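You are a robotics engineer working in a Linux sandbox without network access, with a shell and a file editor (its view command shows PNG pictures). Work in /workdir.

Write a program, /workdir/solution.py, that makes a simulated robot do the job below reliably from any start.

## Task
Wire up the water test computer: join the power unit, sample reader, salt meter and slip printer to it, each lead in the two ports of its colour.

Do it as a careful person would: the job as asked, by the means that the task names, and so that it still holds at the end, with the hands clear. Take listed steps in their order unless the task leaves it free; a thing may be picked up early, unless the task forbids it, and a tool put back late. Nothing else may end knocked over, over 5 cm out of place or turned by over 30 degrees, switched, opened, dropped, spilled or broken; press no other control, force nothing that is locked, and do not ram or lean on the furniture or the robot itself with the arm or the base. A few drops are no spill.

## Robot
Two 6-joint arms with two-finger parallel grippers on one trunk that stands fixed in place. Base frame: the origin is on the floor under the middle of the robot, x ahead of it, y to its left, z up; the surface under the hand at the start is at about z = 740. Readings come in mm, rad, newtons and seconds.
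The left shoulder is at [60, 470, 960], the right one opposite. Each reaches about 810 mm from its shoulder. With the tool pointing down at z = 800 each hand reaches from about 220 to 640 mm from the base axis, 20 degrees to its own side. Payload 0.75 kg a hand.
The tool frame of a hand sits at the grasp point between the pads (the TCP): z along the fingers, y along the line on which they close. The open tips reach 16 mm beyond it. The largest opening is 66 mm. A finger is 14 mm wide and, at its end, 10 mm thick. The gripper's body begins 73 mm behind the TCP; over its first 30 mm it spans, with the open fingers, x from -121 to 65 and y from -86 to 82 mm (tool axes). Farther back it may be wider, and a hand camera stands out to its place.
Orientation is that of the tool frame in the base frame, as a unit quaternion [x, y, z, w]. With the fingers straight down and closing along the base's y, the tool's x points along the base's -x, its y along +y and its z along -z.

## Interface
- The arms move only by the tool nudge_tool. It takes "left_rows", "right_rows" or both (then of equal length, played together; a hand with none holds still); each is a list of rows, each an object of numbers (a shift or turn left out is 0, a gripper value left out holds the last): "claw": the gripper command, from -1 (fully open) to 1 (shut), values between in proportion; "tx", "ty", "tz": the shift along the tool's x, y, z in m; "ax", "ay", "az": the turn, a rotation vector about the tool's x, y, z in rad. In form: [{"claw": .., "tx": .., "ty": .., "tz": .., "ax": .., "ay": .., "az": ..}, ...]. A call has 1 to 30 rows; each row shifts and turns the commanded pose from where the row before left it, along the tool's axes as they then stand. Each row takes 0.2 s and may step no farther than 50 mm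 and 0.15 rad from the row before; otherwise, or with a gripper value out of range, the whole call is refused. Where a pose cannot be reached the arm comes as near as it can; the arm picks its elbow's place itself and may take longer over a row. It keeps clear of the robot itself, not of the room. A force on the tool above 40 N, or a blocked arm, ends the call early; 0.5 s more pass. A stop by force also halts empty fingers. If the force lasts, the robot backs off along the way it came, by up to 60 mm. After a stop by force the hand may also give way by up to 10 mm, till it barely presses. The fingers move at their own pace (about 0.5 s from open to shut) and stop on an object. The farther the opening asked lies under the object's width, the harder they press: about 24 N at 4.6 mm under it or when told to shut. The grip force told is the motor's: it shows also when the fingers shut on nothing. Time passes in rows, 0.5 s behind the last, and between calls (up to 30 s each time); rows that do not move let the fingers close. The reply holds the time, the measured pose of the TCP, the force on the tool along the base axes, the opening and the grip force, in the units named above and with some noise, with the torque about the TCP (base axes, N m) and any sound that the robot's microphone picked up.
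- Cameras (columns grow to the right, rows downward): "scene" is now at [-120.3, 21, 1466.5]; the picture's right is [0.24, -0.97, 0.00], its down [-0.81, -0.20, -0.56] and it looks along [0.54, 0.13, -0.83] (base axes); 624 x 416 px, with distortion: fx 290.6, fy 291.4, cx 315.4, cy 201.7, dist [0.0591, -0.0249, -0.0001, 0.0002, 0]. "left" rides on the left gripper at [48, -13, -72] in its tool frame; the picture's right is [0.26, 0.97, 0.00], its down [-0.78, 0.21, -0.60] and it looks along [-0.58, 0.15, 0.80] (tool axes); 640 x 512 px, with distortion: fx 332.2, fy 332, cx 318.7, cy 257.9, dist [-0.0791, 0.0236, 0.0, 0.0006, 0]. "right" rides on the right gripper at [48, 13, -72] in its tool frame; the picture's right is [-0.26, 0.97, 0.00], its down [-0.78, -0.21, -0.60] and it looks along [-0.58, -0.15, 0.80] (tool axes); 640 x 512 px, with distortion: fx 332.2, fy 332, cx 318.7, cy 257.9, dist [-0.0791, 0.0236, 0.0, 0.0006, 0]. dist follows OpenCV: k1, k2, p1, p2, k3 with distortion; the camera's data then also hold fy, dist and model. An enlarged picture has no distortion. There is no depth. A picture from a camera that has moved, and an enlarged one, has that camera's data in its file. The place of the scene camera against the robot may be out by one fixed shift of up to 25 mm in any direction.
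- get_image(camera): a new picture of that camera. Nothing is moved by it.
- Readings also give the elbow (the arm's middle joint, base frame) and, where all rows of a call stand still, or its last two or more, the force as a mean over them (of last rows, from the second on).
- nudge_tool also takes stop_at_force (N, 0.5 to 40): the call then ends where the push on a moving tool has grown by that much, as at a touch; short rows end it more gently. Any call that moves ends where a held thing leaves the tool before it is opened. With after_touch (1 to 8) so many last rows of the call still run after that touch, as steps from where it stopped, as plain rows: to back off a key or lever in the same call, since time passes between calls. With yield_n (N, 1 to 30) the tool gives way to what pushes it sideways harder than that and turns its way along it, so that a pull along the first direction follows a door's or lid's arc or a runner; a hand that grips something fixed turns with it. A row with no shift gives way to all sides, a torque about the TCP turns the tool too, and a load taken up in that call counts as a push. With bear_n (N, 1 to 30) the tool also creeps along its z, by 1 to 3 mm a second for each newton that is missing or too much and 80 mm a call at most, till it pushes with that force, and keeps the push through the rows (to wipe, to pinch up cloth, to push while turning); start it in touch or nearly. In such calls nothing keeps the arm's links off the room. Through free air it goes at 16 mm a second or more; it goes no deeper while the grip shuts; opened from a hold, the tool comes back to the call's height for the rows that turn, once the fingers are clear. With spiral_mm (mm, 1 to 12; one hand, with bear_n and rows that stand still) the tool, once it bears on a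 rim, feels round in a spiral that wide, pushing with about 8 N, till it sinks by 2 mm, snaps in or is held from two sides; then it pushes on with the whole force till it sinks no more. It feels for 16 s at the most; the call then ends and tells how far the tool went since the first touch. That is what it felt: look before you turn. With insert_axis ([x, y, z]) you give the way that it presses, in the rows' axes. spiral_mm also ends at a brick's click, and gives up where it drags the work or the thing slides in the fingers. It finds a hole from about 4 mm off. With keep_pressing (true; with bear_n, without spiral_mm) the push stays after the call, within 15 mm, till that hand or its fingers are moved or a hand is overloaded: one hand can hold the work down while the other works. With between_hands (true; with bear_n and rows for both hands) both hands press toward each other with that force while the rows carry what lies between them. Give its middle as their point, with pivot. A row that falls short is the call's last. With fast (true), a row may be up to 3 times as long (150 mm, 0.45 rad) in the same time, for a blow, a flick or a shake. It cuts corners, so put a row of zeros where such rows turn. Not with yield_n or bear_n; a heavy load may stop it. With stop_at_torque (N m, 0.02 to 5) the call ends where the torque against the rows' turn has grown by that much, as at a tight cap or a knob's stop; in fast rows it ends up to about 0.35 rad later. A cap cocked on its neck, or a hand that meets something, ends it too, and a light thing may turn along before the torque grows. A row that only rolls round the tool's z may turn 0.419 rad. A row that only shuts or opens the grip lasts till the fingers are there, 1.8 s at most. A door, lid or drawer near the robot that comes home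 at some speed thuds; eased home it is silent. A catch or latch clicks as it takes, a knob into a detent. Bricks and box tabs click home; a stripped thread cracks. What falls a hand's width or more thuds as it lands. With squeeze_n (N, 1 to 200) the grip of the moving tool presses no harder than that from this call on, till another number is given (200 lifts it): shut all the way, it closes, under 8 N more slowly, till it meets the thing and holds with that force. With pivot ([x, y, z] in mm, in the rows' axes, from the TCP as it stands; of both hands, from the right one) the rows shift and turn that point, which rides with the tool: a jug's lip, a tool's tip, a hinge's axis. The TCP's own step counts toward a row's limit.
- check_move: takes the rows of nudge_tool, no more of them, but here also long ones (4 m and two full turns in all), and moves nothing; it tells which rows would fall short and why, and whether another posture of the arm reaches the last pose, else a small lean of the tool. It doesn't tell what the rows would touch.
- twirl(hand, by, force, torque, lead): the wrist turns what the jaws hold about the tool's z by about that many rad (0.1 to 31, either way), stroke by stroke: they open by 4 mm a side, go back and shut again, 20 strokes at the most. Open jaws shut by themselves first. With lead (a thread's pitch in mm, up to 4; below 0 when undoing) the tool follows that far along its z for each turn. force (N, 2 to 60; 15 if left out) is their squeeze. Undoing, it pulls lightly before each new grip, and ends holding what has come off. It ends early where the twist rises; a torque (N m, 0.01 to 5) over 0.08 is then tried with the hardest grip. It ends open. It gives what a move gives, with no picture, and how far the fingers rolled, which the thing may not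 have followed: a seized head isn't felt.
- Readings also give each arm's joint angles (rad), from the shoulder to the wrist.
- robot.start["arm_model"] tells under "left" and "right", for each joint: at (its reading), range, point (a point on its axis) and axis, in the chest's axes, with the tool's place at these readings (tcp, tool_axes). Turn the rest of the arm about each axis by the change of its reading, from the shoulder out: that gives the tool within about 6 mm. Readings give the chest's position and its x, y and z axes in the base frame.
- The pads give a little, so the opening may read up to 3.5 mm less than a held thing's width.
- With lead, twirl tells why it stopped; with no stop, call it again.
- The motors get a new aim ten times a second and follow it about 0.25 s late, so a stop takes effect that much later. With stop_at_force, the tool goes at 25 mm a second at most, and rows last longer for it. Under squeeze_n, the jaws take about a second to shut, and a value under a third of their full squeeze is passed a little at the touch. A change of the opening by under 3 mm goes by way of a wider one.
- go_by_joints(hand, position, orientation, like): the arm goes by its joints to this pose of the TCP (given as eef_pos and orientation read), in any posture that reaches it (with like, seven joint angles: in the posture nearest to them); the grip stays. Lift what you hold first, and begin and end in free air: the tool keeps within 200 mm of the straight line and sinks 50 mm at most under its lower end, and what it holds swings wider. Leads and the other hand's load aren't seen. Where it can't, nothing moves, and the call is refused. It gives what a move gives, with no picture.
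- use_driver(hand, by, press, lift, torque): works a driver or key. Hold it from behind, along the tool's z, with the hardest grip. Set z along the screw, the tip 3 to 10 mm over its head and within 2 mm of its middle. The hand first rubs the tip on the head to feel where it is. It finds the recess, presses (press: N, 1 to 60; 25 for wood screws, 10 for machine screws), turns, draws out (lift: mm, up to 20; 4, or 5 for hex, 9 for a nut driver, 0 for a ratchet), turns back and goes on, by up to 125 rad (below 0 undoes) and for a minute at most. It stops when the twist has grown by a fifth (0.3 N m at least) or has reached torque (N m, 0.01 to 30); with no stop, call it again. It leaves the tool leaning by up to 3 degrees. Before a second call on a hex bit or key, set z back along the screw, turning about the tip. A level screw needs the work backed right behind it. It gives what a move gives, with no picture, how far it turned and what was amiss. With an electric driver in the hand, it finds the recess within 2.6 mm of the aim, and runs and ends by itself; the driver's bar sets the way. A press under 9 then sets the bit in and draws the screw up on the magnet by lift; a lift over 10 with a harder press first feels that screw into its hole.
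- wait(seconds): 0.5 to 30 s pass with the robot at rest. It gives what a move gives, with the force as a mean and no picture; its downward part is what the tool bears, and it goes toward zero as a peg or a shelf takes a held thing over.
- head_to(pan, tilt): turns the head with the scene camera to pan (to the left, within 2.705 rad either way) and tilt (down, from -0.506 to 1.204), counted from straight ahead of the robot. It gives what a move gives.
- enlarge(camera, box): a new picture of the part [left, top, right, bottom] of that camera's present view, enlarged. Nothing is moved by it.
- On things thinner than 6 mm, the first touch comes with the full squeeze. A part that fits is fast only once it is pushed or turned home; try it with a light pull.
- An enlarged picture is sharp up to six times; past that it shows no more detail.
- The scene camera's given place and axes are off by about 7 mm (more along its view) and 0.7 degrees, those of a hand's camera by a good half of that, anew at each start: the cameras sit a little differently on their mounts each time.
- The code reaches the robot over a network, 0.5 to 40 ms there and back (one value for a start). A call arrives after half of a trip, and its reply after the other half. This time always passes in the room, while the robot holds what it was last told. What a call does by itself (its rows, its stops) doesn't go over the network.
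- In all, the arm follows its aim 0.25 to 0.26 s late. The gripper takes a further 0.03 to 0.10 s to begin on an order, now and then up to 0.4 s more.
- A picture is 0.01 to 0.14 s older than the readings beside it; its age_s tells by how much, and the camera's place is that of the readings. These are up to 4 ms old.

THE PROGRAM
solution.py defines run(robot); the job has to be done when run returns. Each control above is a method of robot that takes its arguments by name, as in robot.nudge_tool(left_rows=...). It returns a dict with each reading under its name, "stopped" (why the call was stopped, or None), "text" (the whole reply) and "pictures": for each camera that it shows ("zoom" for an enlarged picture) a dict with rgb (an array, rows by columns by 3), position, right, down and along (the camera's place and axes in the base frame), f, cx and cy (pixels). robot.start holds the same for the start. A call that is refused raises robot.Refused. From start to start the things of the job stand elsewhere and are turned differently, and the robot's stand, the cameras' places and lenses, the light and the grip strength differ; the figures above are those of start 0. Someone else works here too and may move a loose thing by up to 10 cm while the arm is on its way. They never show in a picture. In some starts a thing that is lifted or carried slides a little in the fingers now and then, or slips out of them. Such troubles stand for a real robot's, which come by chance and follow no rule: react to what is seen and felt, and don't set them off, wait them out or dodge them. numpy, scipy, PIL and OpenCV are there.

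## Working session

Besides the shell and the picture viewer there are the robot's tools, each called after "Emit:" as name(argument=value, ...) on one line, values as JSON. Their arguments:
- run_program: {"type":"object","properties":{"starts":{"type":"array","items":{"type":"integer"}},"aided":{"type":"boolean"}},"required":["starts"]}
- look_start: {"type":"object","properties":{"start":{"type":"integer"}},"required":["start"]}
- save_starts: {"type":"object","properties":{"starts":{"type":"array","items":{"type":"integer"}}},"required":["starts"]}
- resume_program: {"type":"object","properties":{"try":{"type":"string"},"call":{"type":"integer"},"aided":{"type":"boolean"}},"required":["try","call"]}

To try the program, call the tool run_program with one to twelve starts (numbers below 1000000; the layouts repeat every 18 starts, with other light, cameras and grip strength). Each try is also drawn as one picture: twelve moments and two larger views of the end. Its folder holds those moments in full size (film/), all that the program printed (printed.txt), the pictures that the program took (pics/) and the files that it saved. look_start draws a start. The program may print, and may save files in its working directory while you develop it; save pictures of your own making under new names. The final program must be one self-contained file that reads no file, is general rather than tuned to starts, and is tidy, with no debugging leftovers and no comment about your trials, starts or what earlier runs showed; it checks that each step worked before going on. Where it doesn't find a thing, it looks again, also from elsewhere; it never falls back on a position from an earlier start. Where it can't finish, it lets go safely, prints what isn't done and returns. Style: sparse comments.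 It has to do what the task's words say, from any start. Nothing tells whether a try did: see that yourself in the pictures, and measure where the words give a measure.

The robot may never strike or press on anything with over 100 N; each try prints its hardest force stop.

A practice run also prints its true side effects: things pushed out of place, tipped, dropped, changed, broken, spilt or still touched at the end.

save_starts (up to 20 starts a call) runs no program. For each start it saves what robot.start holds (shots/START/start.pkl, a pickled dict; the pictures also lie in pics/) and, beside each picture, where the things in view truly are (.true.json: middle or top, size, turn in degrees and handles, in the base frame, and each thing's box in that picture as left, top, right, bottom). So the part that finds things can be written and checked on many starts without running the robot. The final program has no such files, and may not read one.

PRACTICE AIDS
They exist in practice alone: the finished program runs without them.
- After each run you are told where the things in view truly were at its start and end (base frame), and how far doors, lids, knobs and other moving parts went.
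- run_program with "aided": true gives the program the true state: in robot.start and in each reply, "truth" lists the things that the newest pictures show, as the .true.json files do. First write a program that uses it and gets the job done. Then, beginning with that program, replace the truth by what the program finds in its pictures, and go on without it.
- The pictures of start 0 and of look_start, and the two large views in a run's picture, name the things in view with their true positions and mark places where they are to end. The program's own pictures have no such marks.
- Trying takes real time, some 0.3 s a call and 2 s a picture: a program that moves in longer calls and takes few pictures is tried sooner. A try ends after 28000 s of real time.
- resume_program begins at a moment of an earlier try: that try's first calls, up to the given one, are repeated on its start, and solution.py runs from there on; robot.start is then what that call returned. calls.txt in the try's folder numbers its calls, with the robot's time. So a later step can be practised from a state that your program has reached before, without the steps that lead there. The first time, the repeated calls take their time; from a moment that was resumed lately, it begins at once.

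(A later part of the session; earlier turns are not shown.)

```bash
cd /workdir && cat src/c_arm.py src/d_bench.py
```

```text
PARK = (290, 480, 980)
CRUISE, OVERHEAD, LANE = 818.0, 885.0, 65.0


class Arm:
    """One arm: kinematics, moves that allow for the joints' friction, and its camera."""

    def __init__(self, robot, side):
        self.robot, self.side = robot, side
        self.sign = 1 if side == "left" else -1
        model, chest = robot.start["arm_model"][side], np.array(robot.start["chest position"])
        self.used = [i for i, axis in enumerate(model["axis"]) if np.any(axis)]
        self.zero, self.limits, self.axes, self.points = (
            np.array(model[key], float)[self.used] for key in ("at", "range", "axis", "point"))
        self.axes, self.points = unit(self.axes), self.points + chest
        self.zero_tool = pose(model["tcp"] + chest, Rotation.from_matrix(np.transpose(model["tool_axes"])).as_matrix())
        self.links = np.linalg.norm(np.diff([*self.points[[1, 2, 4]], self.zero_tool[:3, 3]], axis=0), axis=1)
        self.lens = robot.start["pictures"][side]
        self.mount = None
        # From the scene camera's frame to the frame of this arm's readings.
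        self.frame = np.eye(4)
        self.front = np.inf
        self.held, self.snapped = None, False
        self.read(robot.start)
        self.command = self.tool

    def forward(self, joints):
        T, axes, points = np.eye(4), [], []
        for axis, point, angle in zip(self.axes, self.points, joints - self.zero):
            axes.append(T[:3, :3] @ axis)
            points.append(apply(T, point))
            R = cv2.Rodrigues(axis * angle)[0]
            T = T @ pose(point - R @ point, R)
        T = T @ self.zero_tool
        return T, np.vstack([np.cross(axes, T[:3, 3] - points).T, np.transpose(axes)])

    def solve(self, target, seed=None):
        """Joint angles for a tool pose, and by how many mm they miss it."""
        joints = np.array(self.joints if seed is None else seed, float)
        weight = np.repeat([1, 200], 3)
        for _ in range(40):
            T, J = self.forward(joints)
            miss = np.r_[target[:3, 3] - T[:3, 3], cv2.Rodrigues(target[:3, :3] @ T[:3, :3].T)[0].ravel()] * weight
            if np.linalg.norm(miss) < 0.01:
                break
            J = J * weight[:, None]
            step = J.T @ np.linalg.solve(J @ J.T + 9 * np.eye(6), miss)
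            joints = np.clip(joints + step * min(1, 0.4 / np.abs(step).max()), *self.limits.T)
        return joints, np.linalg.norm(miss)

    def stretch(self, tools):
        """The wrist's distance from the shoulder, as a share of the most that it can be."""
        wrist = tools[..., :3, 3] - self.links[2] * tools[..., :3, 2]
        return np.linalg.norm(wrist - self.points[1], axis=-1) / self.links[:2].sum()

    def strain(self, tools):
        """How awkward these tool poses are for the joints and for the plate that the arms stand on."""
        upper, fore, hand = self.links
        along = tools[:, :3, 2]
        way = tools[:, :3, 3] - hand * along - self.points[1]
        span, out = np.linalg.norm(way, axis=1), unit(way * [1, 1, 0])
        slope = np.arcsin(way[:, 2] / span) - np.arccos(np.clip((span ** 2 + fore ** 2 - upper ** 2) / (2 * span * fore), -1, 1))
        outward, sideways = np.sum(along * out, 1), np.abs(np.cross(out, along)[:, 2])
        ahead = outward * np.cos(slope) + along[:, 2] * np.sin(slope)
        bend = outward * np.sin(slope) - along[:, 2] * np.cos(slope)
        yaw = wrap(heading(tools) + 180)
        roll = np.maximum(np.abs(yaw - np.degrees(np.arctan2(out[:, 1], out[:, 0]))), np.abs(yaw) + 20)
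        body = apply(tools, HAND)
        plate = np.minimum(190 - body[..., 0], 850 - body[..., 2]).max(1)
        return (excess((self.stretch(tools) - 0.92) / 0.018) + excess((0.3 - bend - 0.5 * sideways) / 0.08)
                + excess((-0.2 - ahead) / 0.06) + excess((roll - 105) / 14) + excess(plate / 5))

    def read(self, reply):
        self.tool = pose(reply[self.side + "_eef_pos"], Rotation.from_quat(reply[self.side + "_orientation"]).as_matrix())
        self.width, self.force = reply[self.side + "_width"], np.array(reply[self.side + "_ft_force"])
        self.joints = self.solve(self.tool, np.array(reply[self.side + "_joint angles"])[self.used])[0]

    def lead(self):
        """How far each joint's command is ahead of the joint."""
        return self.solve(self.command)[0] - self.joints

    def band(self, tool):
        """The leads (falling, rising) within which friction keeps each joint still."""
        reach = np.linalg.norm(tool[:2, 3] - self.points[1, :2])
        return np.array([[-3, -13 - 0.032 * reach, -8, -2.7, -5, -3], [3, 7, 6, 2.7, 5, 3]]) / 1000

    def rows(self, path, pace=25.0):
        rows, last = [], self.command
        for target in path:
            start, swing = last, to_vector(inv(last) @ target)[3:]
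            way = target[:3, 3] - start[:3, 3]
            count = int(max(np.linalg.norm(way) / pace, np.linalg.norm(swing) / max(0.12, pace / 400))) + 1
            for share in np.arange(1, count + 1) / count:
                now = pose(start[:3, 3] + share * way, start[:3, :3] @ Rotation.from_rotvec(share * swing).as_matrix())
                step = to_vector(inv(last) @ now) / [1000, 1000, 1000, 1, 1, 1]
                rows.append(dict(zip(("tx", "ty", "tz", "ax", "ay", "az"), step.tolist())))
                last = now
        return rows

    def can_follow(self, path):
        try:
            return "fall short" not in self.robot.check_move(**{self.side + "_rows": self.rows(path, 250)[:30]})["text"]
        except self.robot.Refused:
            return False

    def send(self, rows, **options):
        try:
            reply = self.robot.nudge_tool(**{self.side + "_rows": rows}, **options)
        except self.robot.Refused as refusal:
            raise Trouble(f"the {self.side} arm refused a move: {refusal}")
        self.read(reply)
        self.snapped |= "snap" in "".join(line for line in reply["text"].splitlines() if "heard" in line)
        if reply["stopped"] or "commanded pose" in reply["text"]:
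            self.command = self.tool
        if self.held is not None and self.width < 11:
            self.held = None
            raise Trouble("the plug slipped out of the fingers")
        return reply["stopped"]

    def drive(self, path, pace=25.0, opening=None, rest=0):
        """Commands these poses in turn, as they are."""
        rows = self.rows(path, pace) + [{}] * rest
        if opening is not None:
            rows[0]["claw"] = 1 - opening / 33
        self.command = path[-1]
        for first in range(0, len(rows), 30):
            stopped = self.send(rows[first:first + 30])
            if stopped:
                raise Trouble(f"the {self.side} arm was stopped: {stopped}")

    def move(self, *targets, pace=25.0, opening=None, rest=0, free=True):
        """Moves through these poses, commanding each joint beyond its goal by its friction band."""
        path, goal, lead = [], self.joints, self.lead()
        for target in targets:
            before, goal = goal, self.solve(target, goal)[0]
            band = self.band(target)
            lead = np.where(np.abs(goal - before) < 0.0008, np.clip(lead, *band), np.where(goal > before, band[1], band[0]))
            path.append(target @ inv(self.forward(goal)[0]) @ self.forward(goal + lead)[0])
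        self.drive(path, pace, opening, rest)
        if distance(self.tool, targets[-1]) > 30:
            self.command = self.tool
            raise Trouble(f"the {self.side} arm fell short")
        if free:
            # The true command is never told; what the joints did shows where it must be.
            lead, way = self.lead(), self.joints - before
            moved = (np.abs(way) > 0.003) & (way * (goal - before) > 0)
            likely = np.where(moved, np.where(way > 0, band[1], band[0]), np.clip(lead, *band))
            self.command = (self.command @ inv(self.forward(self.joints + lead)[0])
                            @ self.forward(self.joints + lead + 0.75 * (likely - lead))[0])

    def settle(self, target, tolerance, tries=3):
        """Moves to the pose and corrects till the miss along each base axis is within tolerance."""
        for _ in range(tries):
            self.move(target, rest=2)
            note("miss", self.tool[:3, 3] - target[:3, 3])
            if np.all(np.abs(self.tool[:3, 3] - target[:3, 3]) < tolerance):
                return

    def travel(self, target, opening=None):
        """Goes there at a height that clears the leads, and along a lane that clears the devices."""
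        ends = [raised(T, max(0, CRUISE - T[2, 3])) for T in (self.tool, target)]
        lane = []
        if abs(target[1, 3] - self.tool[1, 3]) > 25:
            for T in ends:
                T = shift(min(0, self.front - LANE - T[0, 3])) @ T
                body = apply(T, HAND)
                lane.append(raised(T, np.max(OVERHEAD - body[body[:, 0] > self.front - 10, 2], initial=0)))
        path = [self.tool]
        for T in (ends[0], *lane, ends[1]):
            if min(distance(T, path[-1]), distance(T, target)) > 4:
                path.append(T)
        self.move(*path[1:], target, pace=35, opening=opening)

    def park(self):
        home = pose(np.multiply(PARK, (1, self.sign, 1))) @ hand_axes(0, 0)
        if distance(self.tool, home) > 25:
            self.travel(home)

    def grip(self, opening):
        if opening:
            self.held = None
        return self.send([{"claw": 1 - opening / 33}])

    def picture(self, box):
        return self.robot.enlarge(camera=self.side, box=[int(v) for v in box])["pictures"]["zoom"]

    def calibrate(self):
        """Finds where the camera truly sits from how it sees the fingers against the table."""
        best = -1
        for yaw in (0, -45, 45):
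            self.move(pose((330, 200 * self.sign, 905)) @ hand_axes(yaw, -10), pace=40, opening=34)
            shots = []
            for opening in (34, 66):
                self.grip(opening)
                view = View(self.picture((120, 80, 520, 400)))
                view.camera = inv(self.tool) @ view.given
                shots.append((view, self.width))
            mount, support = fit_mount(shots)
            note("calibration", self.side, support, to_vector(inv(view.camera) @ mount))
            if support > best:
                best, self.mount = support, mount
            if best > 0.85:
                return

    def look(self, point, radius):
        """A view round this point, so many mm to each side, with the fingers masked."""
        c = apply(inv(self.tool @ self.mount), point)
        size = np.array(self.lens["rgb"].shape[1::-1])
        scale = self.lens["f"] / max(c[2], 30)
        half = size / 2 * np.clip(2 * radius * scale / size[1], 1 / 6, 1)
        middle = np.clip(c[:2] * scale + [self.lens["cx"], self.lens["cy"]], half, size - half)
        view = View(self.picture(np.r_[middle - half, middle + half]), self.tool @ self.mount)
        view.hide_fingers(self.tool, self.width)
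        return view


class Port:
    def __init__(self, colour, place):
        self.colour, self.place = colour, place
        self.on_computer = self.filled = False
        self.failures = self.relays = 0
        self.insertion = None

    def __str__(self):
        return f"the {self.colour} port of the {'computer' if self.on_computer else DEVICES[self.colour]}"


class Bench:
    """What the cameras show of ports and leads, in the scene camera's frame."""

    def __init__(self, robot, arms):
        self.robot, self.arms = robot, arms
        self.ports, self.views, self.loose = [], [], {}
        # What the hand cameras saw from close by: (colour, pose, whether a plug lay there).
        self.sightings = []

    def ports_of(self, colour):
        return sorted((p for p in self.ports if p.colour == colour), key=lambda p: p.place[1, 3])

    def depth(self, points):
        """How far behind the devices' faces these points lie."""
        xs, ys = np.transpose([p.place[:2, 3] for p in self.ports])
        return points[..., 0] - xs[np.argmin(np.abs(points[..., 1:2] - ys), -1)]

    def on_table(self, points):
        ys, depth = [p.place[1, 3] for p in self.ports], self.depth(points)
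        return (depth < -18) & (depth > -360) & (points[..., 1] > min(ys) - 170) & (points[..., 1] < max(ys) + 200)

    def crowding(self, tools):
        """How close the hand comes to table, devices and seated plugs in these tool poses."""
        body = apply(tools, HAND)
        room = body[..., 2] - TABLE - 12
        for port in self.ports:
            x, y = np.moveaxis(body[..., :2] - port.place[:2, 3], -1, 0)
            half, top = (50, COMPUTER_TOP) if port.on_computer else (80, DEVICE_TOP[port.colour])
            top = np.where(port.on_computer & (x > 95), 1020, np.minimum(top, 845 + x))
            room = np.where((np.abs(y) < half) & (x > -10), np.minimum(room, body[..., 2] - top), room)
            if port.filled:
                room = np.where((np.abs(y) < 32) & (x > -55), np.minimum(room, body[..., 2] - 785), room)
        fingers = apply(tools, np.vstack([finger(side, 30) for side in (-1, 1)]))
        return excess((15 - room.min(1)) / 5) + excess((self.depth(fingers).max(1) + 8) / 2.5)

    def scene_views(self, x, ys=(390, 30, -330), half=(84, 56)):
        for arm in self.arms:
            arm.park()
        middles = self.scene.project([[x, y, TABLE] for y in ys])
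        boxes = np.clip(np.hstack([middles - half, middles + half]), 0, np.tile(self.scene.size, 2))
        return [View(self.robot.enlarge(camera="scene", box=[int(v) for v in box])["pictures"]["zoom"]) for box in boxes]

    def hand_views(self, stands):
        """Views from above the table's near side, from each (sideways offset, tilt) of each arm."""
        views = []
        for arm in self.arms:
            for y, tilt in stands:
                arm.move(pose((285, y * arm.sign, 935)) @ hand_axes(0, tilt), pace=45, opening=66)
                views.append(arm.look(arm.tool[:3, 3], 500))
                views[-1].camera = inv(arm.frame) @ views[-1].camera
            arm.park()
        return views

    def find_ports(self):
        found, views = {}, []
        for attempt in range(4):
            if attempt < 3:
                self.robot.head_to(pan=0.03 + 0.05 * attempt, tilt=0.95 - 0.04 * attempt)
                self.scene = View(self.robot.get_image(camera="scene")["pictures"]["scene"])
                views += self.scene_views(520) if attempt == 0 else self.scene_views(540, range(-450, 600, 200), (60, 40))
            else:
                views += self.hand_views(((400, 0), (200, 0)))
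            found = {c: distinct([f for view in views for f in search_ports(view, c) if f[0] > 0.85], 70) for c in COLOURS}
            if all(len(pair) >= 2 for pair in found.values()):
                break
        self.ports = [Port(c, place) for c, pair in found.items() if len(pair) >= 2 for _, place in pair[:2]]
        if not self.ports:
            raise Trouble("no pair of ports was found")
        middle = np.median([p.place[1, 3] for p in self.ports])
        for colour in {p.colour for p in self.ports}:
            min(self.ports_of(colour), key=lambda p: abs(p.place[1, 3] - middle)).on_computer = True
        self.set_lanes()
        note("ports", [p.place for p in self.ports])

    def set_lanes(self):
        for arm in self.arms:
            arm.front = min(p.place[0, 3] for p in self.ports) + arm.frame[0, 3]

    def check_ports(self):
        """Follows ports that have moved, and notices plugs that have come out."""
        for colour in COLOURS:
            free = distinct([f for view in self.views for f in search_ports(view, colour)], 30)
            for port in self.ports_of(colour):
                score, place = max((f for f in free if distance(f[1], port.place) < 125), key=lambda f: f[0], default=(0, None))
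                if port.filled and score > 0.96: note("filled port scores", str(port), score)
                if score > 1.1:
                    if port.filled: note("CAME OUT", str(port))
                    port.filled = False
                    if distance(place, port.place) > 6:
                        note("PORT MOVED", str(port), place)
                        port.place = pose(place[:3, 3], port.place[:3, :3])

    def find_plugs(self, views, colour):
        seated = [p.place[:3, 3] for p in self.ports_of(colour) if p.filled]
        allowed = lambda p: self.on_table(p) and all(np.linalg.norm(p - end) < 560 for end in seated)
        found = distinct([f for view in views for f in search_plugs(view, colour, allowed)], 28)
        for seen_colour, seen, there in self.sightings:
            for k, (score, plug) in enumerate(found):
                if seen_colour == colour and distance(seen, plug) < 20:
                    found[k] = (max(score, 0.75), seen) if there else (score - 0.2, plug)
        return sorted(found, key=lambda f: -f[0])

    def survey(self):
        """Looks the bench over; where plugs are missing, the hands look too."""
        self.views = self.scene_views(np.median([p.place[0, 3] for p in self.ports]) - 105)
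        self.check_ports()
        self.set_lanes()
        extra = []
        for colour in COLOURS:
            wanted = sum(not p.filled for p in self.ports_of(colour))
            found = self.find_plugs(self.views, colour) if wanted else []
            if sum(score > 0.7 for score, _ in found) < wanted:
                extra = extra or self.hand_views(((400, -25), (140, -25)))
                found = self.find_plugs(self.views + extra, colour)
            if wanted: note("loose", colour, found[:3])
            self.loose[colour] = sorted((plug for score, plug in found[:wanted] if score > 0.5), key=lambda T: T[1, 3])

    def crossings(self, pair):
        """Where these two leads cross, as (upper colour, place), the farthest from the robot first."""
        kept = []
        for view in self.views + self.hand_views(((130, -35),)):
            for upper, lower, place in search_crossings(view, self.on_table):
                if {upper, lower} == set(pair) and all(np.linalg.norm(place - other) > 35 for _, other in kept):
                    kept.append((upper, place))
        return sorted(kept, key=lambda crossing: -crossing[1][0])

    def clear_spots(self):
        """Poses at which a plug could be laid down, and how crowded each is."""
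        taken = np.max([table_map(view, view.likeness(c, 0.6)) for view in self.views for c in COLOURS], 0) > 0.6
        room = ndimage.distance_transform_edt(~(taken & self.on_table(MAP))) * MAP_STEP
        places = MAP[::12, ::12].reshape(-1, 3) * [1, 1, 0] + [0, 0, TABLE + BODY[2]]
        depth = self.depth(places)
        places = places[(depth < -65) & (depth > -240) & self.on_table(places + [0, 120, 0]) & self.on_table(places - [0, 120, 0])]
        spots = np.tile([turn(z=yaw) for yaw in range(-90, 91, 18)], (len(places), 1, 1, 1))
        spots[..., :3, 3] = places[:, None]
        spots = spots.reshape(-1, 4, 4)
        along = apply(spots, np.array([[x, 0, 0] for x in (-22, -8, 8, 22)], float))
        room = sample_at(room, (along[..., 1::-1] - MAP[0, 0, 1::-1]) / MAP_STEP).min(1)
        return spots, excess((34 - room) / 8) + (heading(spots) / 50) ** 2
```

```bash
cd /workdir && cat src/e_hands.py
```

```text
STAND_OFF = 50.0
HOME_GAP = 1.0
# Openings read on a plug that lies flat, and on one that lies on its side.
FLAT, ON_SIDE = (15.6, 18.0), (12.5, 15.6)
OPENING = 27
# Places along a plug at which to grip it, and the square mm of leads there that count as none.
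PLACES = np.arange(-23, 32, 2.0)
CLEAR = 10.0


def grasp_frame(tilt, flip=0):
    """The tool's pose in the plug's frame."""
    return shift(-1, 0, -2.5) @ hand_axes(flip, tilt) @ shift(z=-16)


def strain(bench, arm, tools):
    """How awkward these tool poses of the scene frame are; beyond AWKWARD they are not to be tried."""
    tools = np.reshape(tools, (-1, 4, 4))
    return arm.strain(arm.frame @ tools) + bench.crowding(tools)


def register(bench, arm, near):
    """Ties the arm's frame to the scene camera's by looking at a free port near this y."""
    for port in sorted((p for p in bench.ports if not p.filled), key=lambda p: abs(p.place[1, 3] - near))[:3]:
        stands = [port.place @ shift(-95, 0, 35) @ hand_axes(0, tilt) for tilt in (20, 35)]
        costs = strain(bench, arm, stands)
        if costs.min() > AWKWARD:
            continue
        arm.travel(arm.frame @ stands[int(costs[0] > costs[1] + 2)], opening=66)
        guess = arm.frame @ port.place
        fit = fit_port(arm.look(guess[:3, 3], 70), port.colour, guess, 40, (30, 30, 30, 5, 5, 10))
        note("register", arm.side, fit.pose[:3, 3] - port.place[:3, 3], fit.support)
        if fit.support > 0.7:
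            arm.frame = pose(fit.pose[:3, 3] - port.place[:3, 3])
            port.place = pose(port.place[:3, 3]) @ turn(z=heading(fit.pose))
            return


class Pick:
    """Taking one plug. Poses are in the arm's frame."""

    def __init__(self, bench, arm, colour, guess, grasp):
        self.bench, self.arm, self.colour, self.plug, self.grasp = bench, arm, colour, guess, grasp

    def at(self, x=-1, y=0, z=0):
        return self.plug @ shift(x + 1, y, z) @ self.grasp

    def reaches(self, *tools):
        return strain(self.bench, self.arm, inv(self.arm.frame) @ np.array(tools)) < 1.5 * AWKWARD

    def sight(self):
        """Finds the plug from above, and tells how many square mm of leads are in the fingers' way along it."""
        bench, arm, guess = self.bench, self.arm, self.plug
        for radius in (70, 160):
            view = arm.look(guess[:3, 3], radius)
            near = lambda p: np.linalg.norm(p - guess[:3, 3]) < 0.7 * radius and bench.on_table(apply(inv(arm.frame), p))
            found = [f for f in search_plugs(view, self.colour, near, guess) if f[0] > 0.5]
            if found:
                break
        else:
            bench.sightings.append((self.colour, inv(arm.frame) @ guess, False))
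            raise Trouble(f"no {self.colour} plug lies where it was seen")
        score, plug = max(found, key=lambda f: f[0] - distance(f[1], guess) / 250)
        fit = fit_plug(view, self.colour, plug)
        self.plug = level(fit.pose)
        note("plug", self.colour, score, fit.support, to_vector(inv(guess) @ fit.pose))
        if distance(self.plug, guess) > 45 or abs(heading(inv(guess) @ self.plug)) > 70 or not self.reaches(self.at())[0]:
            bench.sightings.append((self.colour, inv(arm.frame) @ self.plug, True))
            raise Trouble(f"the {self.colour} plug lies otherwise than it seemed")
        shadow = lead_shadow(view, self.colour, self.plug)
        arm.move(self.at(z=24), opening=OPENING, rest=2)
        view = arm.look(self.plug[:3, 3], 42)
        fit = fit_plug(view, self.colour, self.plug, (3, 3, 3, 4, 5, 4))
        if fit.support > 0.4:
            self.plug = level(fit.pose)
        shadow = np.minimum(shadow, lead_shadow(view, self.colour, self.plug))
        clutter = 13 * ndimage.uniform_filter1d(shadow.sum(1), 13, 0).max(1)
        note("plug2", to_vector(inv(self.plug) @ fit.pose), fit.support, "clutter", clutter[7:63:4].astype(int).tolist())
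        return np.interp(PLACES, AROUND[:, 0, 0, 0], clutter)

    def close(self, x, y=0):
        arm = self.arm
        arm.move(self.at(x, y, 24), self.at(x, y, 4), opening=OPENING + 2 * abs(y), rest=1)
        arm.settle(self.at(x, y), (2.2, 2.2, 1.3), 2)
        if arm.grip(0):
            arm.grip(OPENING)
            arm.move(self.at(x, y, 3))
            arm.grip(0)
        note("grip", x, y, arm.width)

    def hold(self):
        """The pads have centred the plug and squared it up."""
        off = to_vector(self.grasp @ inv(self.arm.tool) @ self.plug)
        self.arm.held = inv(self.grasp) @ from_vector(off * [1, 0, 1, 0, 1, 0])

    def let_go(self):
        self.arm.grip(30)
        self.arm.move(raised(self.arm.tool, 55))
        self.arm.grip(62)

    def draw_back(self, x, veer=0):
        """Slides the gripped plug out from under what lies on it."""
        ends = [self.plug @ shift(-45 * share, 30 * veer * share) @ turn(z=-25 * veer * share) for share in (1, 0.7, 0.4)]
        tool = shift(x + 1, 0, 2) @ self.grasp
        self.plug = next((end for end in ends if self.reaches(end @ tool)[0]), self.plug)
        self.arm.move(self.plug @ tool, pace=10, free=False)

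    def topple(self, side):
        """Pushes a plug that lies on its side over by its upper edge."""
        self.arm.grip(40)
        self.arm.move(self.at(z=7), rest=1)
        self.arm.move(self.at(y=28 * side, z=7), pace=6, free=False)
        self.arm.move(self.at(y=20 * side, z=10), self.at(z=55))
        self.arm.grip(62)

    def take(self, luck):
        arm, askew, shunned = self.arm, 0, np.zeros(len(PLACES))
        arm.travel(self.at(z=55), opening=62)
        for attempt in range(7):
            clutter = self.sight()
            side = (-1) ** (attempt + luck)
            cost = np.maximum(clutter - CLEAR, 0) + np.abs(PLACES + 1) / 8 + 4 * (PLACES < -7) + shunned
            best = np.argmin(cost + 1000 * ((PLACES > 5) | ~self.reaches(*(self.at(x) for x in PLACES))))
            x = PLACES[best]
            self.close(x, 6 * side * askew)
            flat, beset = FLAT[0] <= arm.width < FLAT[1], clutter[best] > 3 * CLEAR
            askew = int(arm.width > FLAT[1] and clutter[best] < CLEAR)
            if flat and x >= -7 and not (beset and attempt < 3):
                self.hold()
                self.bench.sightings = [s for s in self.bench.sightings if s[0] != self.colour]
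                if clutter[PLACES > x].max() > 1.5 * CLEAR:
                    self.draw_back(x)
                return
            if x >= -7 and ON_SIDE[0] < arm.width < ON_SIDE[1]:
                note("TOPPLE")
                self.topple(side)
                continue
            if 3 < arm.width < FLAT[1] or attempt > 1:
                note("TOW")
                self.draw_back(x, side * (beset or attempt > 1))
                shunned[:] = 0
            else:
                shunned += 12 * (np.abs(PLACES - x) < 5)
            self.let_go()
        raise Trouble(f"the fingers did not close cleanly on the {self.colour} plug")


def lay_down(arm, spot):
    target = arm.frame @ spot @ inv(arm.held)
    arm.travel(raised(target, 10))
    arm.move(raised(target, -1.5), pace=6, free=False)
    arm.drive([arm.tool])
    arm.grip(30)
    arm.move(raised(arm.tool, 40))


class Insertion:
    """Putting the held plug into a port. Places are those of the pin's tip in the port's frame."""

    # Deeper than this, the tip is in the hole and not on the face.
    ENTERED = 4.0

    def __init__(self, bench, arm, port, grasp):
        self.bench, self.arm, self.port, self.colour, self.grasp = bench, arm, port, port.colour, grasp
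        self.place = arm.frame @ port.place
        self.length = PIN[port.colour][0]
        self.pin = shift(BODY[0] + self.length)

    def at(self, x, y=0, z=0):
        return self.place @ shift(x, y, z) @ inv(self.arm.held @ self.pin)

    def tip(self):
        return (inv(self.place) @ self.arm.tool @ self.arm.held @ self.pin)[:3, 3]

    def approach(self):
        """From the stand-off, finds how the plug sits in the fingers and where the port is."""
        arm, port = self.arm, self.port
        arm.travel(self.at(-STAND_OFF, 0, -5))
        plug = arm.tool @ arm.held
        fit = fit_held(arm.look(plug[:3, 3], 36), self.colour, plug, search=True)
        note("held", to_vector(inv(plug) @ fit.pose), fit.support, fit.count)
        if fit.support > 0.45:
            arm.held = inv(arm.tool) @ fit.pose
        for side, radius, reach in ((0, 50, 16), (15, 80, 28), (-15, 80, 28)):
            if side:
                arm.move(self.at(-STAND_OFF, side, -14))
            view = arm.look(self.place[:3, 3], radius)
            view.hide_plug(arm.tool @ arm.held, self.colour)
            fit = fit_port(view, self.colour, self.place, reach, (reach, reach, reach, 3, 3, 6))
            note("port", to_vector(inv(self.place) @ fit.pose), fit.support, fit.count)
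            if fit.support > 0.55:
                break
        else:
            raise Trouble(f"{port} is not where it was seen")
        self.place = fit.pose
        port.place = pose(port.place[:3, 3]) @ turn(z=heading(self.place))
        if strain(self.bench, arm, port.place @ inv(level(self.place)) @ self.at(self.length))[0] > 2 * AWKWARD:
            raise Trouble(f"the {self.colour} plug sits badly in the fingers")

    def sight(self):
        """Renews the places of plug and port from one picture of both."""
        arm, gap = self.arm, -self.tip()[0]
        view = arm.look(apply(self.place, [-16 - gap / 2, 0, 0]), 34 + gap / 2)
        plug = arm.tool @ arm.held
        fit = fit_held(view, self.colour, plug)
        if fit.support < 0.4:
            fit = fit_held(view, self.colour, plug, search=True)
        slid = distance(plug @ self.pin, fit.pose @ self.pin)
        note("held", to_vector(inv(plug) @ fit.pose), fit.support, fit.count, slid)
        if fit.support > 0.7 and slid > 1.2:
            arm.held = inv(arm.tool) @ fit.pose
        view.hide_plug(arm.tool @ arm.held, self.colour)
        fit = fit_port(view, self.colour, self.place, 5, (4, 4, 4, 2, 2, 2))
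        note("near", to_vector(inv(self.place) @ fit.pose), fit.support, fit.count, "tip", to_vector(inv(fit.pose) @ arm.tool @ arm.held @ self.pin))
        if fit.support > 0.55:
            self.place = fit.pose

    def push(self, x, y, z, pace=3):
        """A stretched arm's own friction may trip the force stop, which does no harm here."""
        try:
            self.arm.move(self.at(x, y, z), pace=pace, rest=2, free=False)
        except Trouble:
            if self.arm.held is None:
                raise

    def enter(self, width):
        """Presses the pin lightly on the face and steers it round the mouth till it goes in."""
        trim, last = np.array([0, 0.4]), np.inf
        for step, aim in enumerate(np.vstack([np.zeros((3, 2)), width * ring(7)[[2, 4, 6, 1, 3, 5, 0]]])):
            x, *across = self.tip()
            if x > min(self.length - 4, 6.5):
                return
            if x < max(self.ENTERED - 0.8, last + 0.3):
                trim = np.clip(0.7 * trim + 0.6 * (aim - across), -3, 3) if step else trim
                across = aim + trim
            self.push(max(x, 0.5) + min(3.4 + 0.3 * step, 5), *across)
            last = x
            note("enter", self.tip(), self.arm.force)

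    def seat(self, tries=7):
        """Pushes on along the hole, harder at each stall, till the plug has snapped in and is home."""
        arm, stalls, after = self.arm, 0, 0
        while stalls < tries and after < 2:
            x, y, z = self.tip()
            if x > self.length + 5 + 2 * arm.snapped or after and x > self.length + 2.5:
                break
            after += arm.snapped
            self.push(x + 4.8 + stalls * (0.5 if arm.snapped else 1.1), y + 0.6 * (stalls > 1) * (-1) ** stalls, z, pace=8)
            note("seat", self.tip(), arm.force, arm.snapped)
            stalls += self.tip()[0] < x + 1.0 and not arm.snapped

    def release(self):
        arm = self.arm
        self.port.filled = True
        arm.drive([arm.tool])
        arm.grip(30)
        arm.move(raised(arm.tool, 45))

    def run(self):
        arm = self.arm
        arm.snapped = False
        self.approach()
        for attempt in range(4):
            for x in (-22, -8, -1):
                arm.move(self.at(x, 0, 0.3), pace=8, rest=2)
                self.sight()
            self.enter(0.7 + 0.4 * attempt)
            self.sight()
            if self.tip()[0] > self.ENTERED:
                self.seat()
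            if arm.snapped:
                drift = self.place[:3, 3] - (arm.frame @ self.port.place)[:3, 3]
                arm.frame = pose(np.clip(drift / 2, -3, 3)) @ arm.frame
                self.port.insertion = self
                return self.release()
            note("BACK OUT")
            self.push(-6, *self.tip()[1:])
        raise Trouble(f"the plug did not snap into {self.port}")

    def inspect(self):
        """Looks whether the plug is still home, and presses it home if it is not."""
        arm = self.arm
        for attempt in range(3):
            plug = self.place @ shift(-BODY[0])
            arm.travel(raised(plug @ self.grasp, 50), opening=62)
            for radius, reach in ((45, 10), (90, 45)):
                rim, fit = fit_seated(arm.look(plug[:3, 3], radius), self.colour, self.place, reach)
                if rim.support > 0.45:
                    break
            else:
                raise Trouble(f"{self.port} is not where it was")
            gap = -(inv(rim.pose) @ fit.pose)[0, 3] - BODY[0]
            note("inspect", str(self.port), "gap", gap, rim.support, rim.count, fit.support, to_vector(inv(self.place) @ rim.pose), to_vector(inv(rim.pose) @ fit.pose)[1:])
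            self.place = pose(rim.pose[:3, 3], self.place[:3, :3])
            if gap < HOME_GAP + 0.5 * attempt or attempt == 2:
                return gap < HOME_GAP + 1
            pick = Pick(self.bench, arm, self.colour, self.place @ shift(-BODY[0] - min(gap, 8)), self.grasp)
            pick.close(-1 + 3 * attempt)
            if not FLAT[0] <= arm.width < FLAT[1] + 0.5:
                pick.let_go()
                continue
            self.port.filled = arm.snapped = False
            pick.hold()
            self.seat(3 + 3 * attempt)
            self.release()


def recover(bench, arm):
    """Lays down whatever is held, clear of the devices, and parks the arm."""
    try:
        if arm.held is not None:
            plug = inv(arm.frame) @ level(arm.tool @ arm.held)
            back = shift(min(0, -115 - bench.depth(plug[:3, 3])))
            arm.move(back @ arm.tool, pace=8)
            lay_down(arm, raised(back @ plug, TABLE + BODY[2] - plug[2, 3]))
    except Trouble:
        pass
    for _ in range(3):
        try:
            arm.grip(34)
            return arm.park()
        except Trouble:
            continue
```

```bash
cd /workdir && cat src/f_job.py src/z_debug.py; cat build.sh lg.sh; cat lib.py ds.py layouts.py t7.py
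```

```text
AWKWARD = 10.0
PORT_TILTS = (14, 20, 26, 32, 38, 44)
RELAY_TILTS = (-15, 0, 14, 26, 38)
LEAD_REACH = 400.0


class Job:
    def __init__(self, robot):
        self.arms = [Arm(robot, side) for side in ("left", "right")]
        self.bench = Bench(robot, self.arms)
        self.relayed = None
        self.unhookings = 0
        self.apart = self.tangled = None
        self.doubtful = []

    def cost(self, arm, tools):
        cost = strain(self.bench, arm, tools)
        return cost + 100 * (cost > AWKWARD)

    def direct_ways(self, plugs, port):
        """Each arm and grasp, with what it costs to take each of these plugs straight to the port."""
        for arm, tilt in itertools.product(self.arms, PORT_TILTS):
            grasp = grasp_frame(tilt)
            tools = [port.place @ shift(-gap) @ grasp for gap in (BODY[0], STAND_OFF + 25)]
            at_port = self.cost(arm, tools).max() + excess((arm.stretch(arm.frame @ tools[0]) - 0.85) / 0.035)
            if at_port < 150:
                yield at_port + self.cost(arm, plugs @ grasp) + ((tilt - 17) / 16) ** 2, arm, grasp

    def relay_ways(self, plug, port, wanted=None):
        """Each arm and grasp, with the best spot to lay the plug down at and the cost of that."""
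        spots, costs = self.bench.clear_spots()
        ends = [p.place for p in self.bench.ports_of(port.colour) if p.filled] + self.bench.loose[port.colour]
        costs += excess((distance(spots, max(ends, key=lambda T: distance(T, plug))) - LEAD_REACH + 60) / 20)
        costs += distance(spots, plug) / 150
        # A plug stays as it is laid only if it points away from its lead.
        trail = apply(inv(plug @ shift(-130)), spots[:, :3, 3])
        costs += excess((np.abs(wrap(np.degrees(np.arctan2(trail[:, 1], trail[:, 0])) + heading(plug) - heading(spots))) - 30) / 25)
        if wanted:
            costs += wanted(spots)
        else:
            costs += np.min([np.full(len(spots), 300)] + [way[0] for way in self.direct_ways(spots, port)], 0)
        best = np.argsort(costs)[:1500]
        spots, costs = spots[best], costs[best]
        for arm, tilt, flip in itertools.product(self.arms, RELAY_TILTS, (0, 180)):
            grasp = grasp_frame(tilt, flip)
            at_plug = self.cost(arm, plug @ grasp)[0]
            if at_plug < 100:
                swing = np.abs(wrap(heading(spots) + flip) - wrap(heading(plug) + flip))
                total = costs + 2 * self.cost(arm, spots @ grasp) + 300 * (swing > 160)
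                yield at_plug + total.min() + ((tilt - 14) / 16) ** 2 + flip / 90 + 6 + 5 * port.relays, arm, grasp, spots[np.argmin(total)]

    def plan(self, plug, port, wanted=None):
        """The arm, its grasp, and the spot to relay the plug to if it cannot go straight to the port."""
        ways = [] if wanted else [(cost[0], arm, grasp, None) for cost, arm, grasp in self.direct_ways(plug[None], port) if cost[0] < 100]
        if min((way[0] for way in ways), default=np.inf) > 7 or port.failures > 2:
            ways += self.relay_ways(plug, port, wanted)
        luck = np.random.default_rng(port.failures)
        ways.sort(key=lambda way: way[0] + luck.uniform(0, 2 * port.failures))
        for cost, arm, grasp, spot in ways[:10]:
            goal = port.place @ shift(-BODY[0]) if spot is None else spot
            start, end = (arm.frame @ T @ grasp for T in (plug, goal))
            if arm.can_follow([raised(start, 60), start, raised(start, 60), raised(end, 30), end]):
                note("plan", str(port), plug, arm.side, "tilt", np.degrees(np.arcsin(grasp[0, 2])), "cost", cost, "spot", spot)
                return arm, grasp, spot
        raise Trouble(f"no arm reaches the {port.colour} plug")

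    def carry(self, plug, port, wanted=None):
        arm, grasp, spot = self.plan(plug, port, wanted)
        self.relayed = None
        try:
            if port.failures and spot is None:
                register(self.bench, arm, port.place[1, 3])
            Pick(self.bench, arm, port.colour, arm.frame @ plug, grasp).take(port.failures)
            if spot is None:
                Insertion(self.bench, arm, port, grasp).run()
            else:
                lay_down(arm, spot)
                port.relays += not wanted
                self.relayed = None if wanted else (spot, port)
        except Trouble:
            recover(self.bench, arm)
            raise

    def far_pair(self):
        """The two leads whose ports lie farthest apart: hooked together, they would not reach."""
        spans = {c: [p.place[1, 3] for p in self.bench.ports_of(c)] for c in COLOURS if self.bench.ports_of(c)}
        pairs = [pair for pair in itertools.combinations(spans, 2)
                 if max(spans[pair[0]][0] - spans[pair[1]][1], spans[pair[1]][0] - spans[pair[0]][1]) > 100]
        return pairs[0] if pairs else None

    def inner_end(self, colour, other):
        """The lead's loose plug and open port on the side of the other lead."""
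        side = -1 if self.bench.ports_of(other)[0].place[1, 3] > self.bench.ports_of(colour)[0].place[1, 3] else 0
        return self.bench.loose[colour][side], [p for p in self.bench.ports_of(colour) if not p.filled][side]

    def untangle(self):
        """The move that frees the first of the two far leads from the second, if it needs one."""
        first, second = self.apart
        if not (self.bench.loose[first] and self.bench.loose[second]):
            return None
        uppers = [upper for upper, _ in self.bench.crossings(self.apart)]
        note("crossings", uppers)
        if len(set(uppers)) == 2 and self.unhookings < 3:
            self.unhookings += 1
            upper, lower = self.apart if uppers[0] == first else self.apart[::-1]
            plug, port = self.inner_end(upper, lower)
            across = inv(self.inner_end(lower, upper)[0])
            side = -np.sign((across @ plug)[1, 3])
            return plug, port, lambda spots: ((side * (across @ spots)[:, 1, 3] - 70) / 8) ** 2
        if uppers.count(second) % 2:
            return self.inner_end(second, first)
        return None

    def next_move(self):
        """Each lead's short way first; the leads are then completed in the order of their devices."""
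        bench, moves = self.bench, []
        if self.relayed:
            spot, port = self.relayed
            for plug in bench.loose[port.colour]:
                if distance(plug, spot) < 50 and not port.filled:
                    return plug, port
        if self.tangled:
            move = self.untangle()
            if move and move[1].failures < 4:
                return move
            self.tangled = False
        for rank, colour in enumerate(COLOURS):
            plugs, ports = bench.loose[colour], [p for p in bench.ports_of(colour) if not p.filled]
            pairs = zip(plugs, ports) if len(plugs) == len(ports) else itertools.product(plugs, ports)
            turn_of = rank + 1 if len(ports) == 1 else 0
            if self.apart and colour == self.apart[1]:
                turn_of = max(turn_of, COLOURS.index(self.apart[0]) + 1.5)
            moves += [(1000 * turn_of + distance(plug, port.place) + 5000 * (port.failures // 3), plug, port)
                      for plug, port in pairs if port.failures < 10]
        return min(moves, key=lambda move: move[0])[1:] if moves else None

    def plug_in(self):
        bench, idle = self.bench, 0
        for _ in range(60):
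            move = None
            try:
                bench.survey()
                move = self.next_move()
                if move:
                    self.carry(*move)
            except Trouble as trouble:
                print(f"Trouble: {trouble}.")
                if move:
                    move[1].failures += 1
                else:
                    for arm in self.arms:
                        recover(bench, arm)
                continue
            idle = 0 if move else idle + 1
            if idle > 2 or idle and all(p.filled for p in bench.ports):
                return

    def inspect(self):
        """Goes over all plugs that are in, since a tug on a lead loosens a plug without a sound."""
        self.doubtful = []
        for arm in self.arms:
            for port in sorted(self.bench.ports, key=lambda p: arm.sign * p.place[1, 3]):
                try:
                    if port.filled and port.insertion.arm is arm and not port.insertion.inspect():
                        self.doubtful.append(port)
                except Trouble as trouble:
                    print(f"Trouble: {trouble}.")
                    self.doubtful.append(port)
                    recover(self.bench, arm)
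            recover(self.bench, arm)
        return not self.doubtful

    def work(self):
        bench = self.bench
        for arm in self.arms:
            arm.park()
        for arm in self.arms:
            arm.calibrate()
            arm.park()
        bench.find_ports()
        for arm in self.arms:
            register(bench, arm, 190 * arm.sign)
            arm.park()
        self.apart = self.far_pair()
        self.tangled = self.apart is not None
        for _ in range(3):
            self.plug_in()
            if self.inspect():
                return

    def report(self):
        missing = [str(p) for p in self.bench.ports if not p.filled or p in self.doubtful]
        missing += [f"the {c} ports (not found)" for c in COLOURS if not self.bench.ports_of(c)]
        print("Not done: no plug is surely home in " + ", ".join(missing) + "." if missing else "All four leads are plugged in.")


def run(robot):
    job = Job(robot)
    try:
        job.work()
    except Trouble as trouble:
        print(f"Trouble: {trouble}.")
    for arm in job.arms:
        recover(job.bench, arm)
    job.report()


import os, pickle, time
np.set_printoptions(suppress=True, linewidth=200, precision=1)
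_calls = [0]; _pics = [0]


def _fmt(a):
    if isinstance(a, np.ndarray):
        if a.shape == (4, 4): return "<%d %d %d y%d>" % (*a[:3, 3], heading(a))
        if a.shape == (6,) and np.abs(a[3:]).max() < 3.2 and not getattr(a, "raw", 0): a = a * [1, 1, 1, 57.3, 57.3, 57.3]
        return "[" + " ".join("%.1f" % v for v in a.ravel()) + "]"
    if isinstance(a, (float, np.floating)): return "%.2f" % a
    if isinstance(a, (list, tuple)): return "(" + ", ".join(_fmt(x) for x in a) + ")"
    return str(a)


def note(*a):
    print("#%d p%d" % (_calls[0], _pics[0]), *[_fmt(x) for x in a], flush=True)


def extra(r):
    return [l for l in r["text"].split("\n") if not l.startswith(("left", "right", "chest", "head", "clock", "stops so far"))]


_fit = Fit.__init__; _last = []
def _fit2(self, start, parts, *a, **k):
    _fit(self, start, parts, *a, **k)
    view = parts[0][0]
    if getattr(view, "number", None) is None: return
    img = getattr(view, "drawn", None)
    if img is None:
        img = view.drawn = (255 * (np.clip(view.rgb[..., ::-1], 0, 255) / 255) ** 0.75).astype(np.uint8).copy()
    img = img.copy()
    for v, _, o in parts:
        if v is view:
            px = v.project(apply(self.pose, o(v, self.pose)[0]))
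            for p, s in zip(px, v.shows(px)):
                cv2.circle(img, tuple(np.clip(p * 4, -1e5, 1e5).astype(int).tolist()), 5, (0, 255, 0) if s else (255, 0, 255), -1, shift=2)
    cv2.putText(img, "p%d s%.2f" % (view.number, self.support), (5, 25), 0, 0.8, (0, 255, 255), 2)
    cv2.imwrite("dbg/%03d.jpg" % view.number, img)
Fit.__init__ = _fit2

_look = Arm.look
def _look2(self, *a, **k):
    v = _look(self, *a, **k); _pics[0] += 1; v.number = _pics[0]
    cv2.imwrite("dbg/%03d.jpg" % v.number, np.clip(v.rgb[..., ::-1], 0, 255).astype(np.uint8))
    pickle.dump(dict(pic=_last[0], camera=v.camera, tool=self.tool, width=self.width, side=self.side), open("dbg/%03d.pkl" % v.number, "wb"))
    return v
Arm.look = _look2


_rec = []
_send = Arm.send
def _send2(self, rows, **options):
    before = dict(tool0=self.tool, joints0=self.joints.copy(), command=self.command, held=self.held is not None)
    try:
        return _send(self, rows, **options)
    finally:
        r = _reply[0]
        _rec.append(dict(before, n=_calls[0], side=self.side, rows=rows, options=options, tool=self.tool, joints=self.joints.copy(), after=self.command,
                         cj=self.solve(before["command"])[0], force=r[self.side + "_ft_force"], torque=r[self.side + "_torque"], clock=r["clock"], stopped=r["stopped"], width=self.width))
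Arm.send = _send2
_reply = [None]


class _Robot:
    def __init__(self, r): self.r = r; self.start = r.start; self.Refused = r.Refused
    def __getattr__(self, n):
        f = getattr(self.r, n)
        def g(**k):
            _calls[0] += 1
            out = f(**k)
            if n == "nudge_tool": _reply[0] = out
            if n == "enlarge": _last[:] = [out["pictures"]["zoom"]]
            if n in ("nudge_tool", "go_by_joints", "wait") and extra(out): note("!!", str(extra(out)).replace("; the commanded pose is now the measured one", "")[:260])
            if n == "check_move" and "short" in out["text"]: note("check", out["text"][:130])
            if n == "enlarge" and k["camera"] == "scene": pickle.dump(_last[0], open("dbg/s%03d.pkl" % _calls[0], "wb"))
            return out
        return g


_run = run
def run(robot):
    os.makedirs("dbg", exist_ok=True)
    import sys
    out = sys.stdout; sys.stdout = open("log.txt", "w")
    try: _run(_Robot(robot))
    finally:
        pickle.dump(dict(rec=_rec, start={k: v for k, v in robot.start.items() if k != "pictures"}), open("rec.pkl", "wb"))
        sys.stdout.close(); sys.stdout = out
        print("".join(l for l in open("log.txt") if not l.startswith("#"))[-900:])
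#!/bin/bash
cd /workdir; cat src/[a-y]_*.py src/z_debug.py > solution.py; python3 -m py_compile solution.py
#!/bin/bash
# usage: lg.sh run [from] [to]
d=$(ls -d /workdir/runs/$1* | head -1)
grep -v " miss " $d/log.txt | grep -v "!! \['stops so far[^']*'\]$" | sed "s/'stops so far[^']*', //; s/the \(left\|right\) tool went since the first touch/went/; s/stopped in row . (\(left\|right\) hand): //" | awk -v a=${2:-0} -v b=${3:-99999} '{ if ($0 ~ /^#/) {n=substr($1,2)+0}; if (n>=a && n<=b) print }' | cut -c1-${W:-170}
import glob, pickle
for f in sorted(glob.glob('/workdir/src/[a-y]_*.py')): exec(open(f).read())
from mont import mont
def note(*a): pass
np.set_printoptions(suppress=True, linewidth=200, precision=2)
def draw(view,T,outlines,img=None,col=(0,255,0),gamma=0.75):
    if img is None: img=(255*(np.clip(view.rgb[...,::-1],0,255)/255)**gamma).astype(np.uint8).copy()
    for o in outlines:
        P,n=o(view,T); px=view.project(apply(T,P))
        for p,s in zip(px,view.shows(px)): cv2.circle(img,tuple(np.clip(p*4,-1e5,1e5).astype(int)),5,col if s else (255,0,255),-1,shift=2)
    return img
# dataset of hand looks: (run, pic number, kind, colour, tilt, flip)
from lib import *
import re
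def getview(run,n):
    p=pickle.load(open('runs/%s/dbg/%03d.pkl'%(run,n),'rb'))
    v=View(p['pic'],p['camera']); v.hide_fingers(p['tool'],p['width']); return v,p
def items(runs):
    for run in runs:
        first=False
        for l in open(f'runs/{run}/log.txt'):
            w=l.split()
            if not l.startswith('#'): continue
            if w[2]=='plan': colour=w[4]; tilt=float(re.search(r'tilt (\S+)',l)[1])
            if w[2]=='grip': first=True; gx=float(w[3])
            if w[2] in('plug','plug2'): yield run,int(w[1][1:]),w[2],colour,tilt,0
            if w[2]=='held': yield run,int(w[1][1:]),'held0' if first else 'held',colour,tilt,gx; first=False
def guess(p,kind,tilt,gx):
    g=grasp_frame(tilt)
    if kind.startswith('held'): return p['tool']@inv(shift(gx+1)@g)
    return level(p['tool']@inv(shift(0,0,55 if kind=='plug' else 24)@g))
RUNS='017_start33 017_start2 016_start9 018_start43 018_start48 018_start37 018_start39'.split()
def crop(v,T,im,size=250,mm=28):
    c=v.project(apply(T,[-3,0,0])); k=size/(2*mm*v.scale(T[:3,3]))
    return cv2.warpAffine(im,np.array([[k,0,size/2-k*c[0]],[0,k,size/2-k*c[1]]]),(size,size),flags=cv2.INTER_LINEAR)
from lib import *
import json
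DEV={'black':'power unit','blue':'sample reader','red':'salt meter','yellow':'slip printer'}
def load(s):
    T={}
    for f in glob.glob(f'shots/{s}/pics/*.true.json'):
        for t in json.load(open(f))['things']: T.setdefault(t['name'],{})[tuple(t['centre'])]=t
    P=lambda t: pose(t['centre'])@turn(z=t['yaw']+90)
    C=P(list(T['test computer'].values())[0]); C[2,3]=780
    ports={};plugs={}
    for c,o,d in (('black',93,390),('red',31,-222),('blue',-31,240),('yellow',-93,-375)):
        D=P(list(T[DEV[c]].values())[0])@shift(-75) if DEV[c] in T else pose((C[0,3]-80,C[1,3]+d,0)); D[2,3]=780
        ports[c]=sorted([C@shift(-75,o),D],key=lambda T:T[1,3])
        plugs[c]=sorted((P(t)@shift(-4) for t in T[c+' plug'].values()),key=lambda T:T[1,3])
    return ports,plugs,T
if __name__=='__main__':
    BGR=dict(black=(30,30,30),blue=(255,80,0),red=(0,0,230),yellow=(0,190,220))
    ims=[]
    for s in range(18):
        ports,plugs,T=load(s)
        im=np.full((190,470,3),235,np.uint8); px=lambda p:(int((620-p[1])*0.4),int((620-p[0])*0.4))
        for c in COLOURS:
            for P in ports[c]: cv2.circle(im,px(P[:3,3]),5,BGR[c],-1)
            for P in plugs[c]: cv2.arrowedLine(im,px(apply(P,[-25,0,0])),px(apply(P,[25,0,0])),BGR[c],3,tipLength=.3)
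            if len(plugs[c])==2:
                a,b=plugs[c]; L=T.get(c+' lead')
                if L:
                    k=list(L.values())[0]['corners']; 
                    mid=np.mean(sorted(k,key=lambda q:q[0])[:2],0)
                    q=np.array([apply(a,[-25,0,0]),apply(a,[-230,0,0]),apply(b,[-230,0,0]),apply(b,[-25,0,0])])
                    t=np.linspace(0,1,30)[:,None]; cv=(1-t)**3*q[0]+3*t*(1-t)**2*q[1]+3*t*t*(1-t)*q[2]+t**3*q[3]
                    cv2.polylines(im,[np.array([px(p) for p in cv])],False,BGR[c],1)
        cv2.putText(im,str(s),(3,15),0,.5,(0,120,0),2); cv2.rectangle(im,(0,0),(469,189),(0,0,0)); ims.append(im)
    cv2.imwrite('v/m.png',np.vstack([np.hstack(ims[i:i+3]) for i in range(0,18,3)]))
from lib import *
import json,time
class R:
    Refused=Exception
    def check_move(self,**k): return {'text':''}
DEV={'black':'power unit','blue':'sample reader','red':'salt meter','yellow':'slip printer'}
for s in range(18):
    r=R(); r.start=pickle.load(open(f'shots/{s}/start.pkl','rb')); job=Job(r); b=job.bench
    T={}
    for f in glob.glob(f'shots/{s}/pics/*.true.json'):
        for t in json.load(open(f))['things']: T.setdefault(t['name'],{})[tuple(t['centre'])]=t
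    P=lambda t: pose(t['centre'])@turn(z=t['yaw']+90)
    C=P(list(T['test computer'].values())[0]); C[2,3]=780
    for c,o,d in (('black',93,390),('red',31,-222),('blue',-31,240),('yellow',-93,-375)):
        p=Port(c,C@shift(-75,o)); p.on_computer=True; b.ports.append(p)
        D=P(list(T[DEV[c]].values())[0])@shift(-75) if DEV[c] in T else pose((C[0,3]-80,C[1,3]+d,0)); D[2,3]=780
        b.ports.append(Port(c,D))
    o='%2d'%s
    for c in COLOURS:
        plugs=sorted((P(t)@shift(-4) for t in T[c+' plug'].values()),key=lambda T:T[1,3])
        for plug,port in zip(plugs,b.ports_of(c)):
            w=sorted(job.direct_ways(plug[None],port),key=lambda w:w[0][0])
            if w and w[0][0][0]<100: o+=' %s%d:%-4.1f'%(w[0][1].side[0],round(np.degrees(np.arcsin(w[0][2][0,2]))),w[0][0][0])
            else:
                k=min((strain(b,a,port.place@shift(-15)@grasp_frame(t))[0],a.side[0],t) for a in job.arms for t in PORT_TILTS)
                o+=' *%s%d:%-3.0f'%(k[1],k[2],k[0])
        o+=' |'
    print(o)
```

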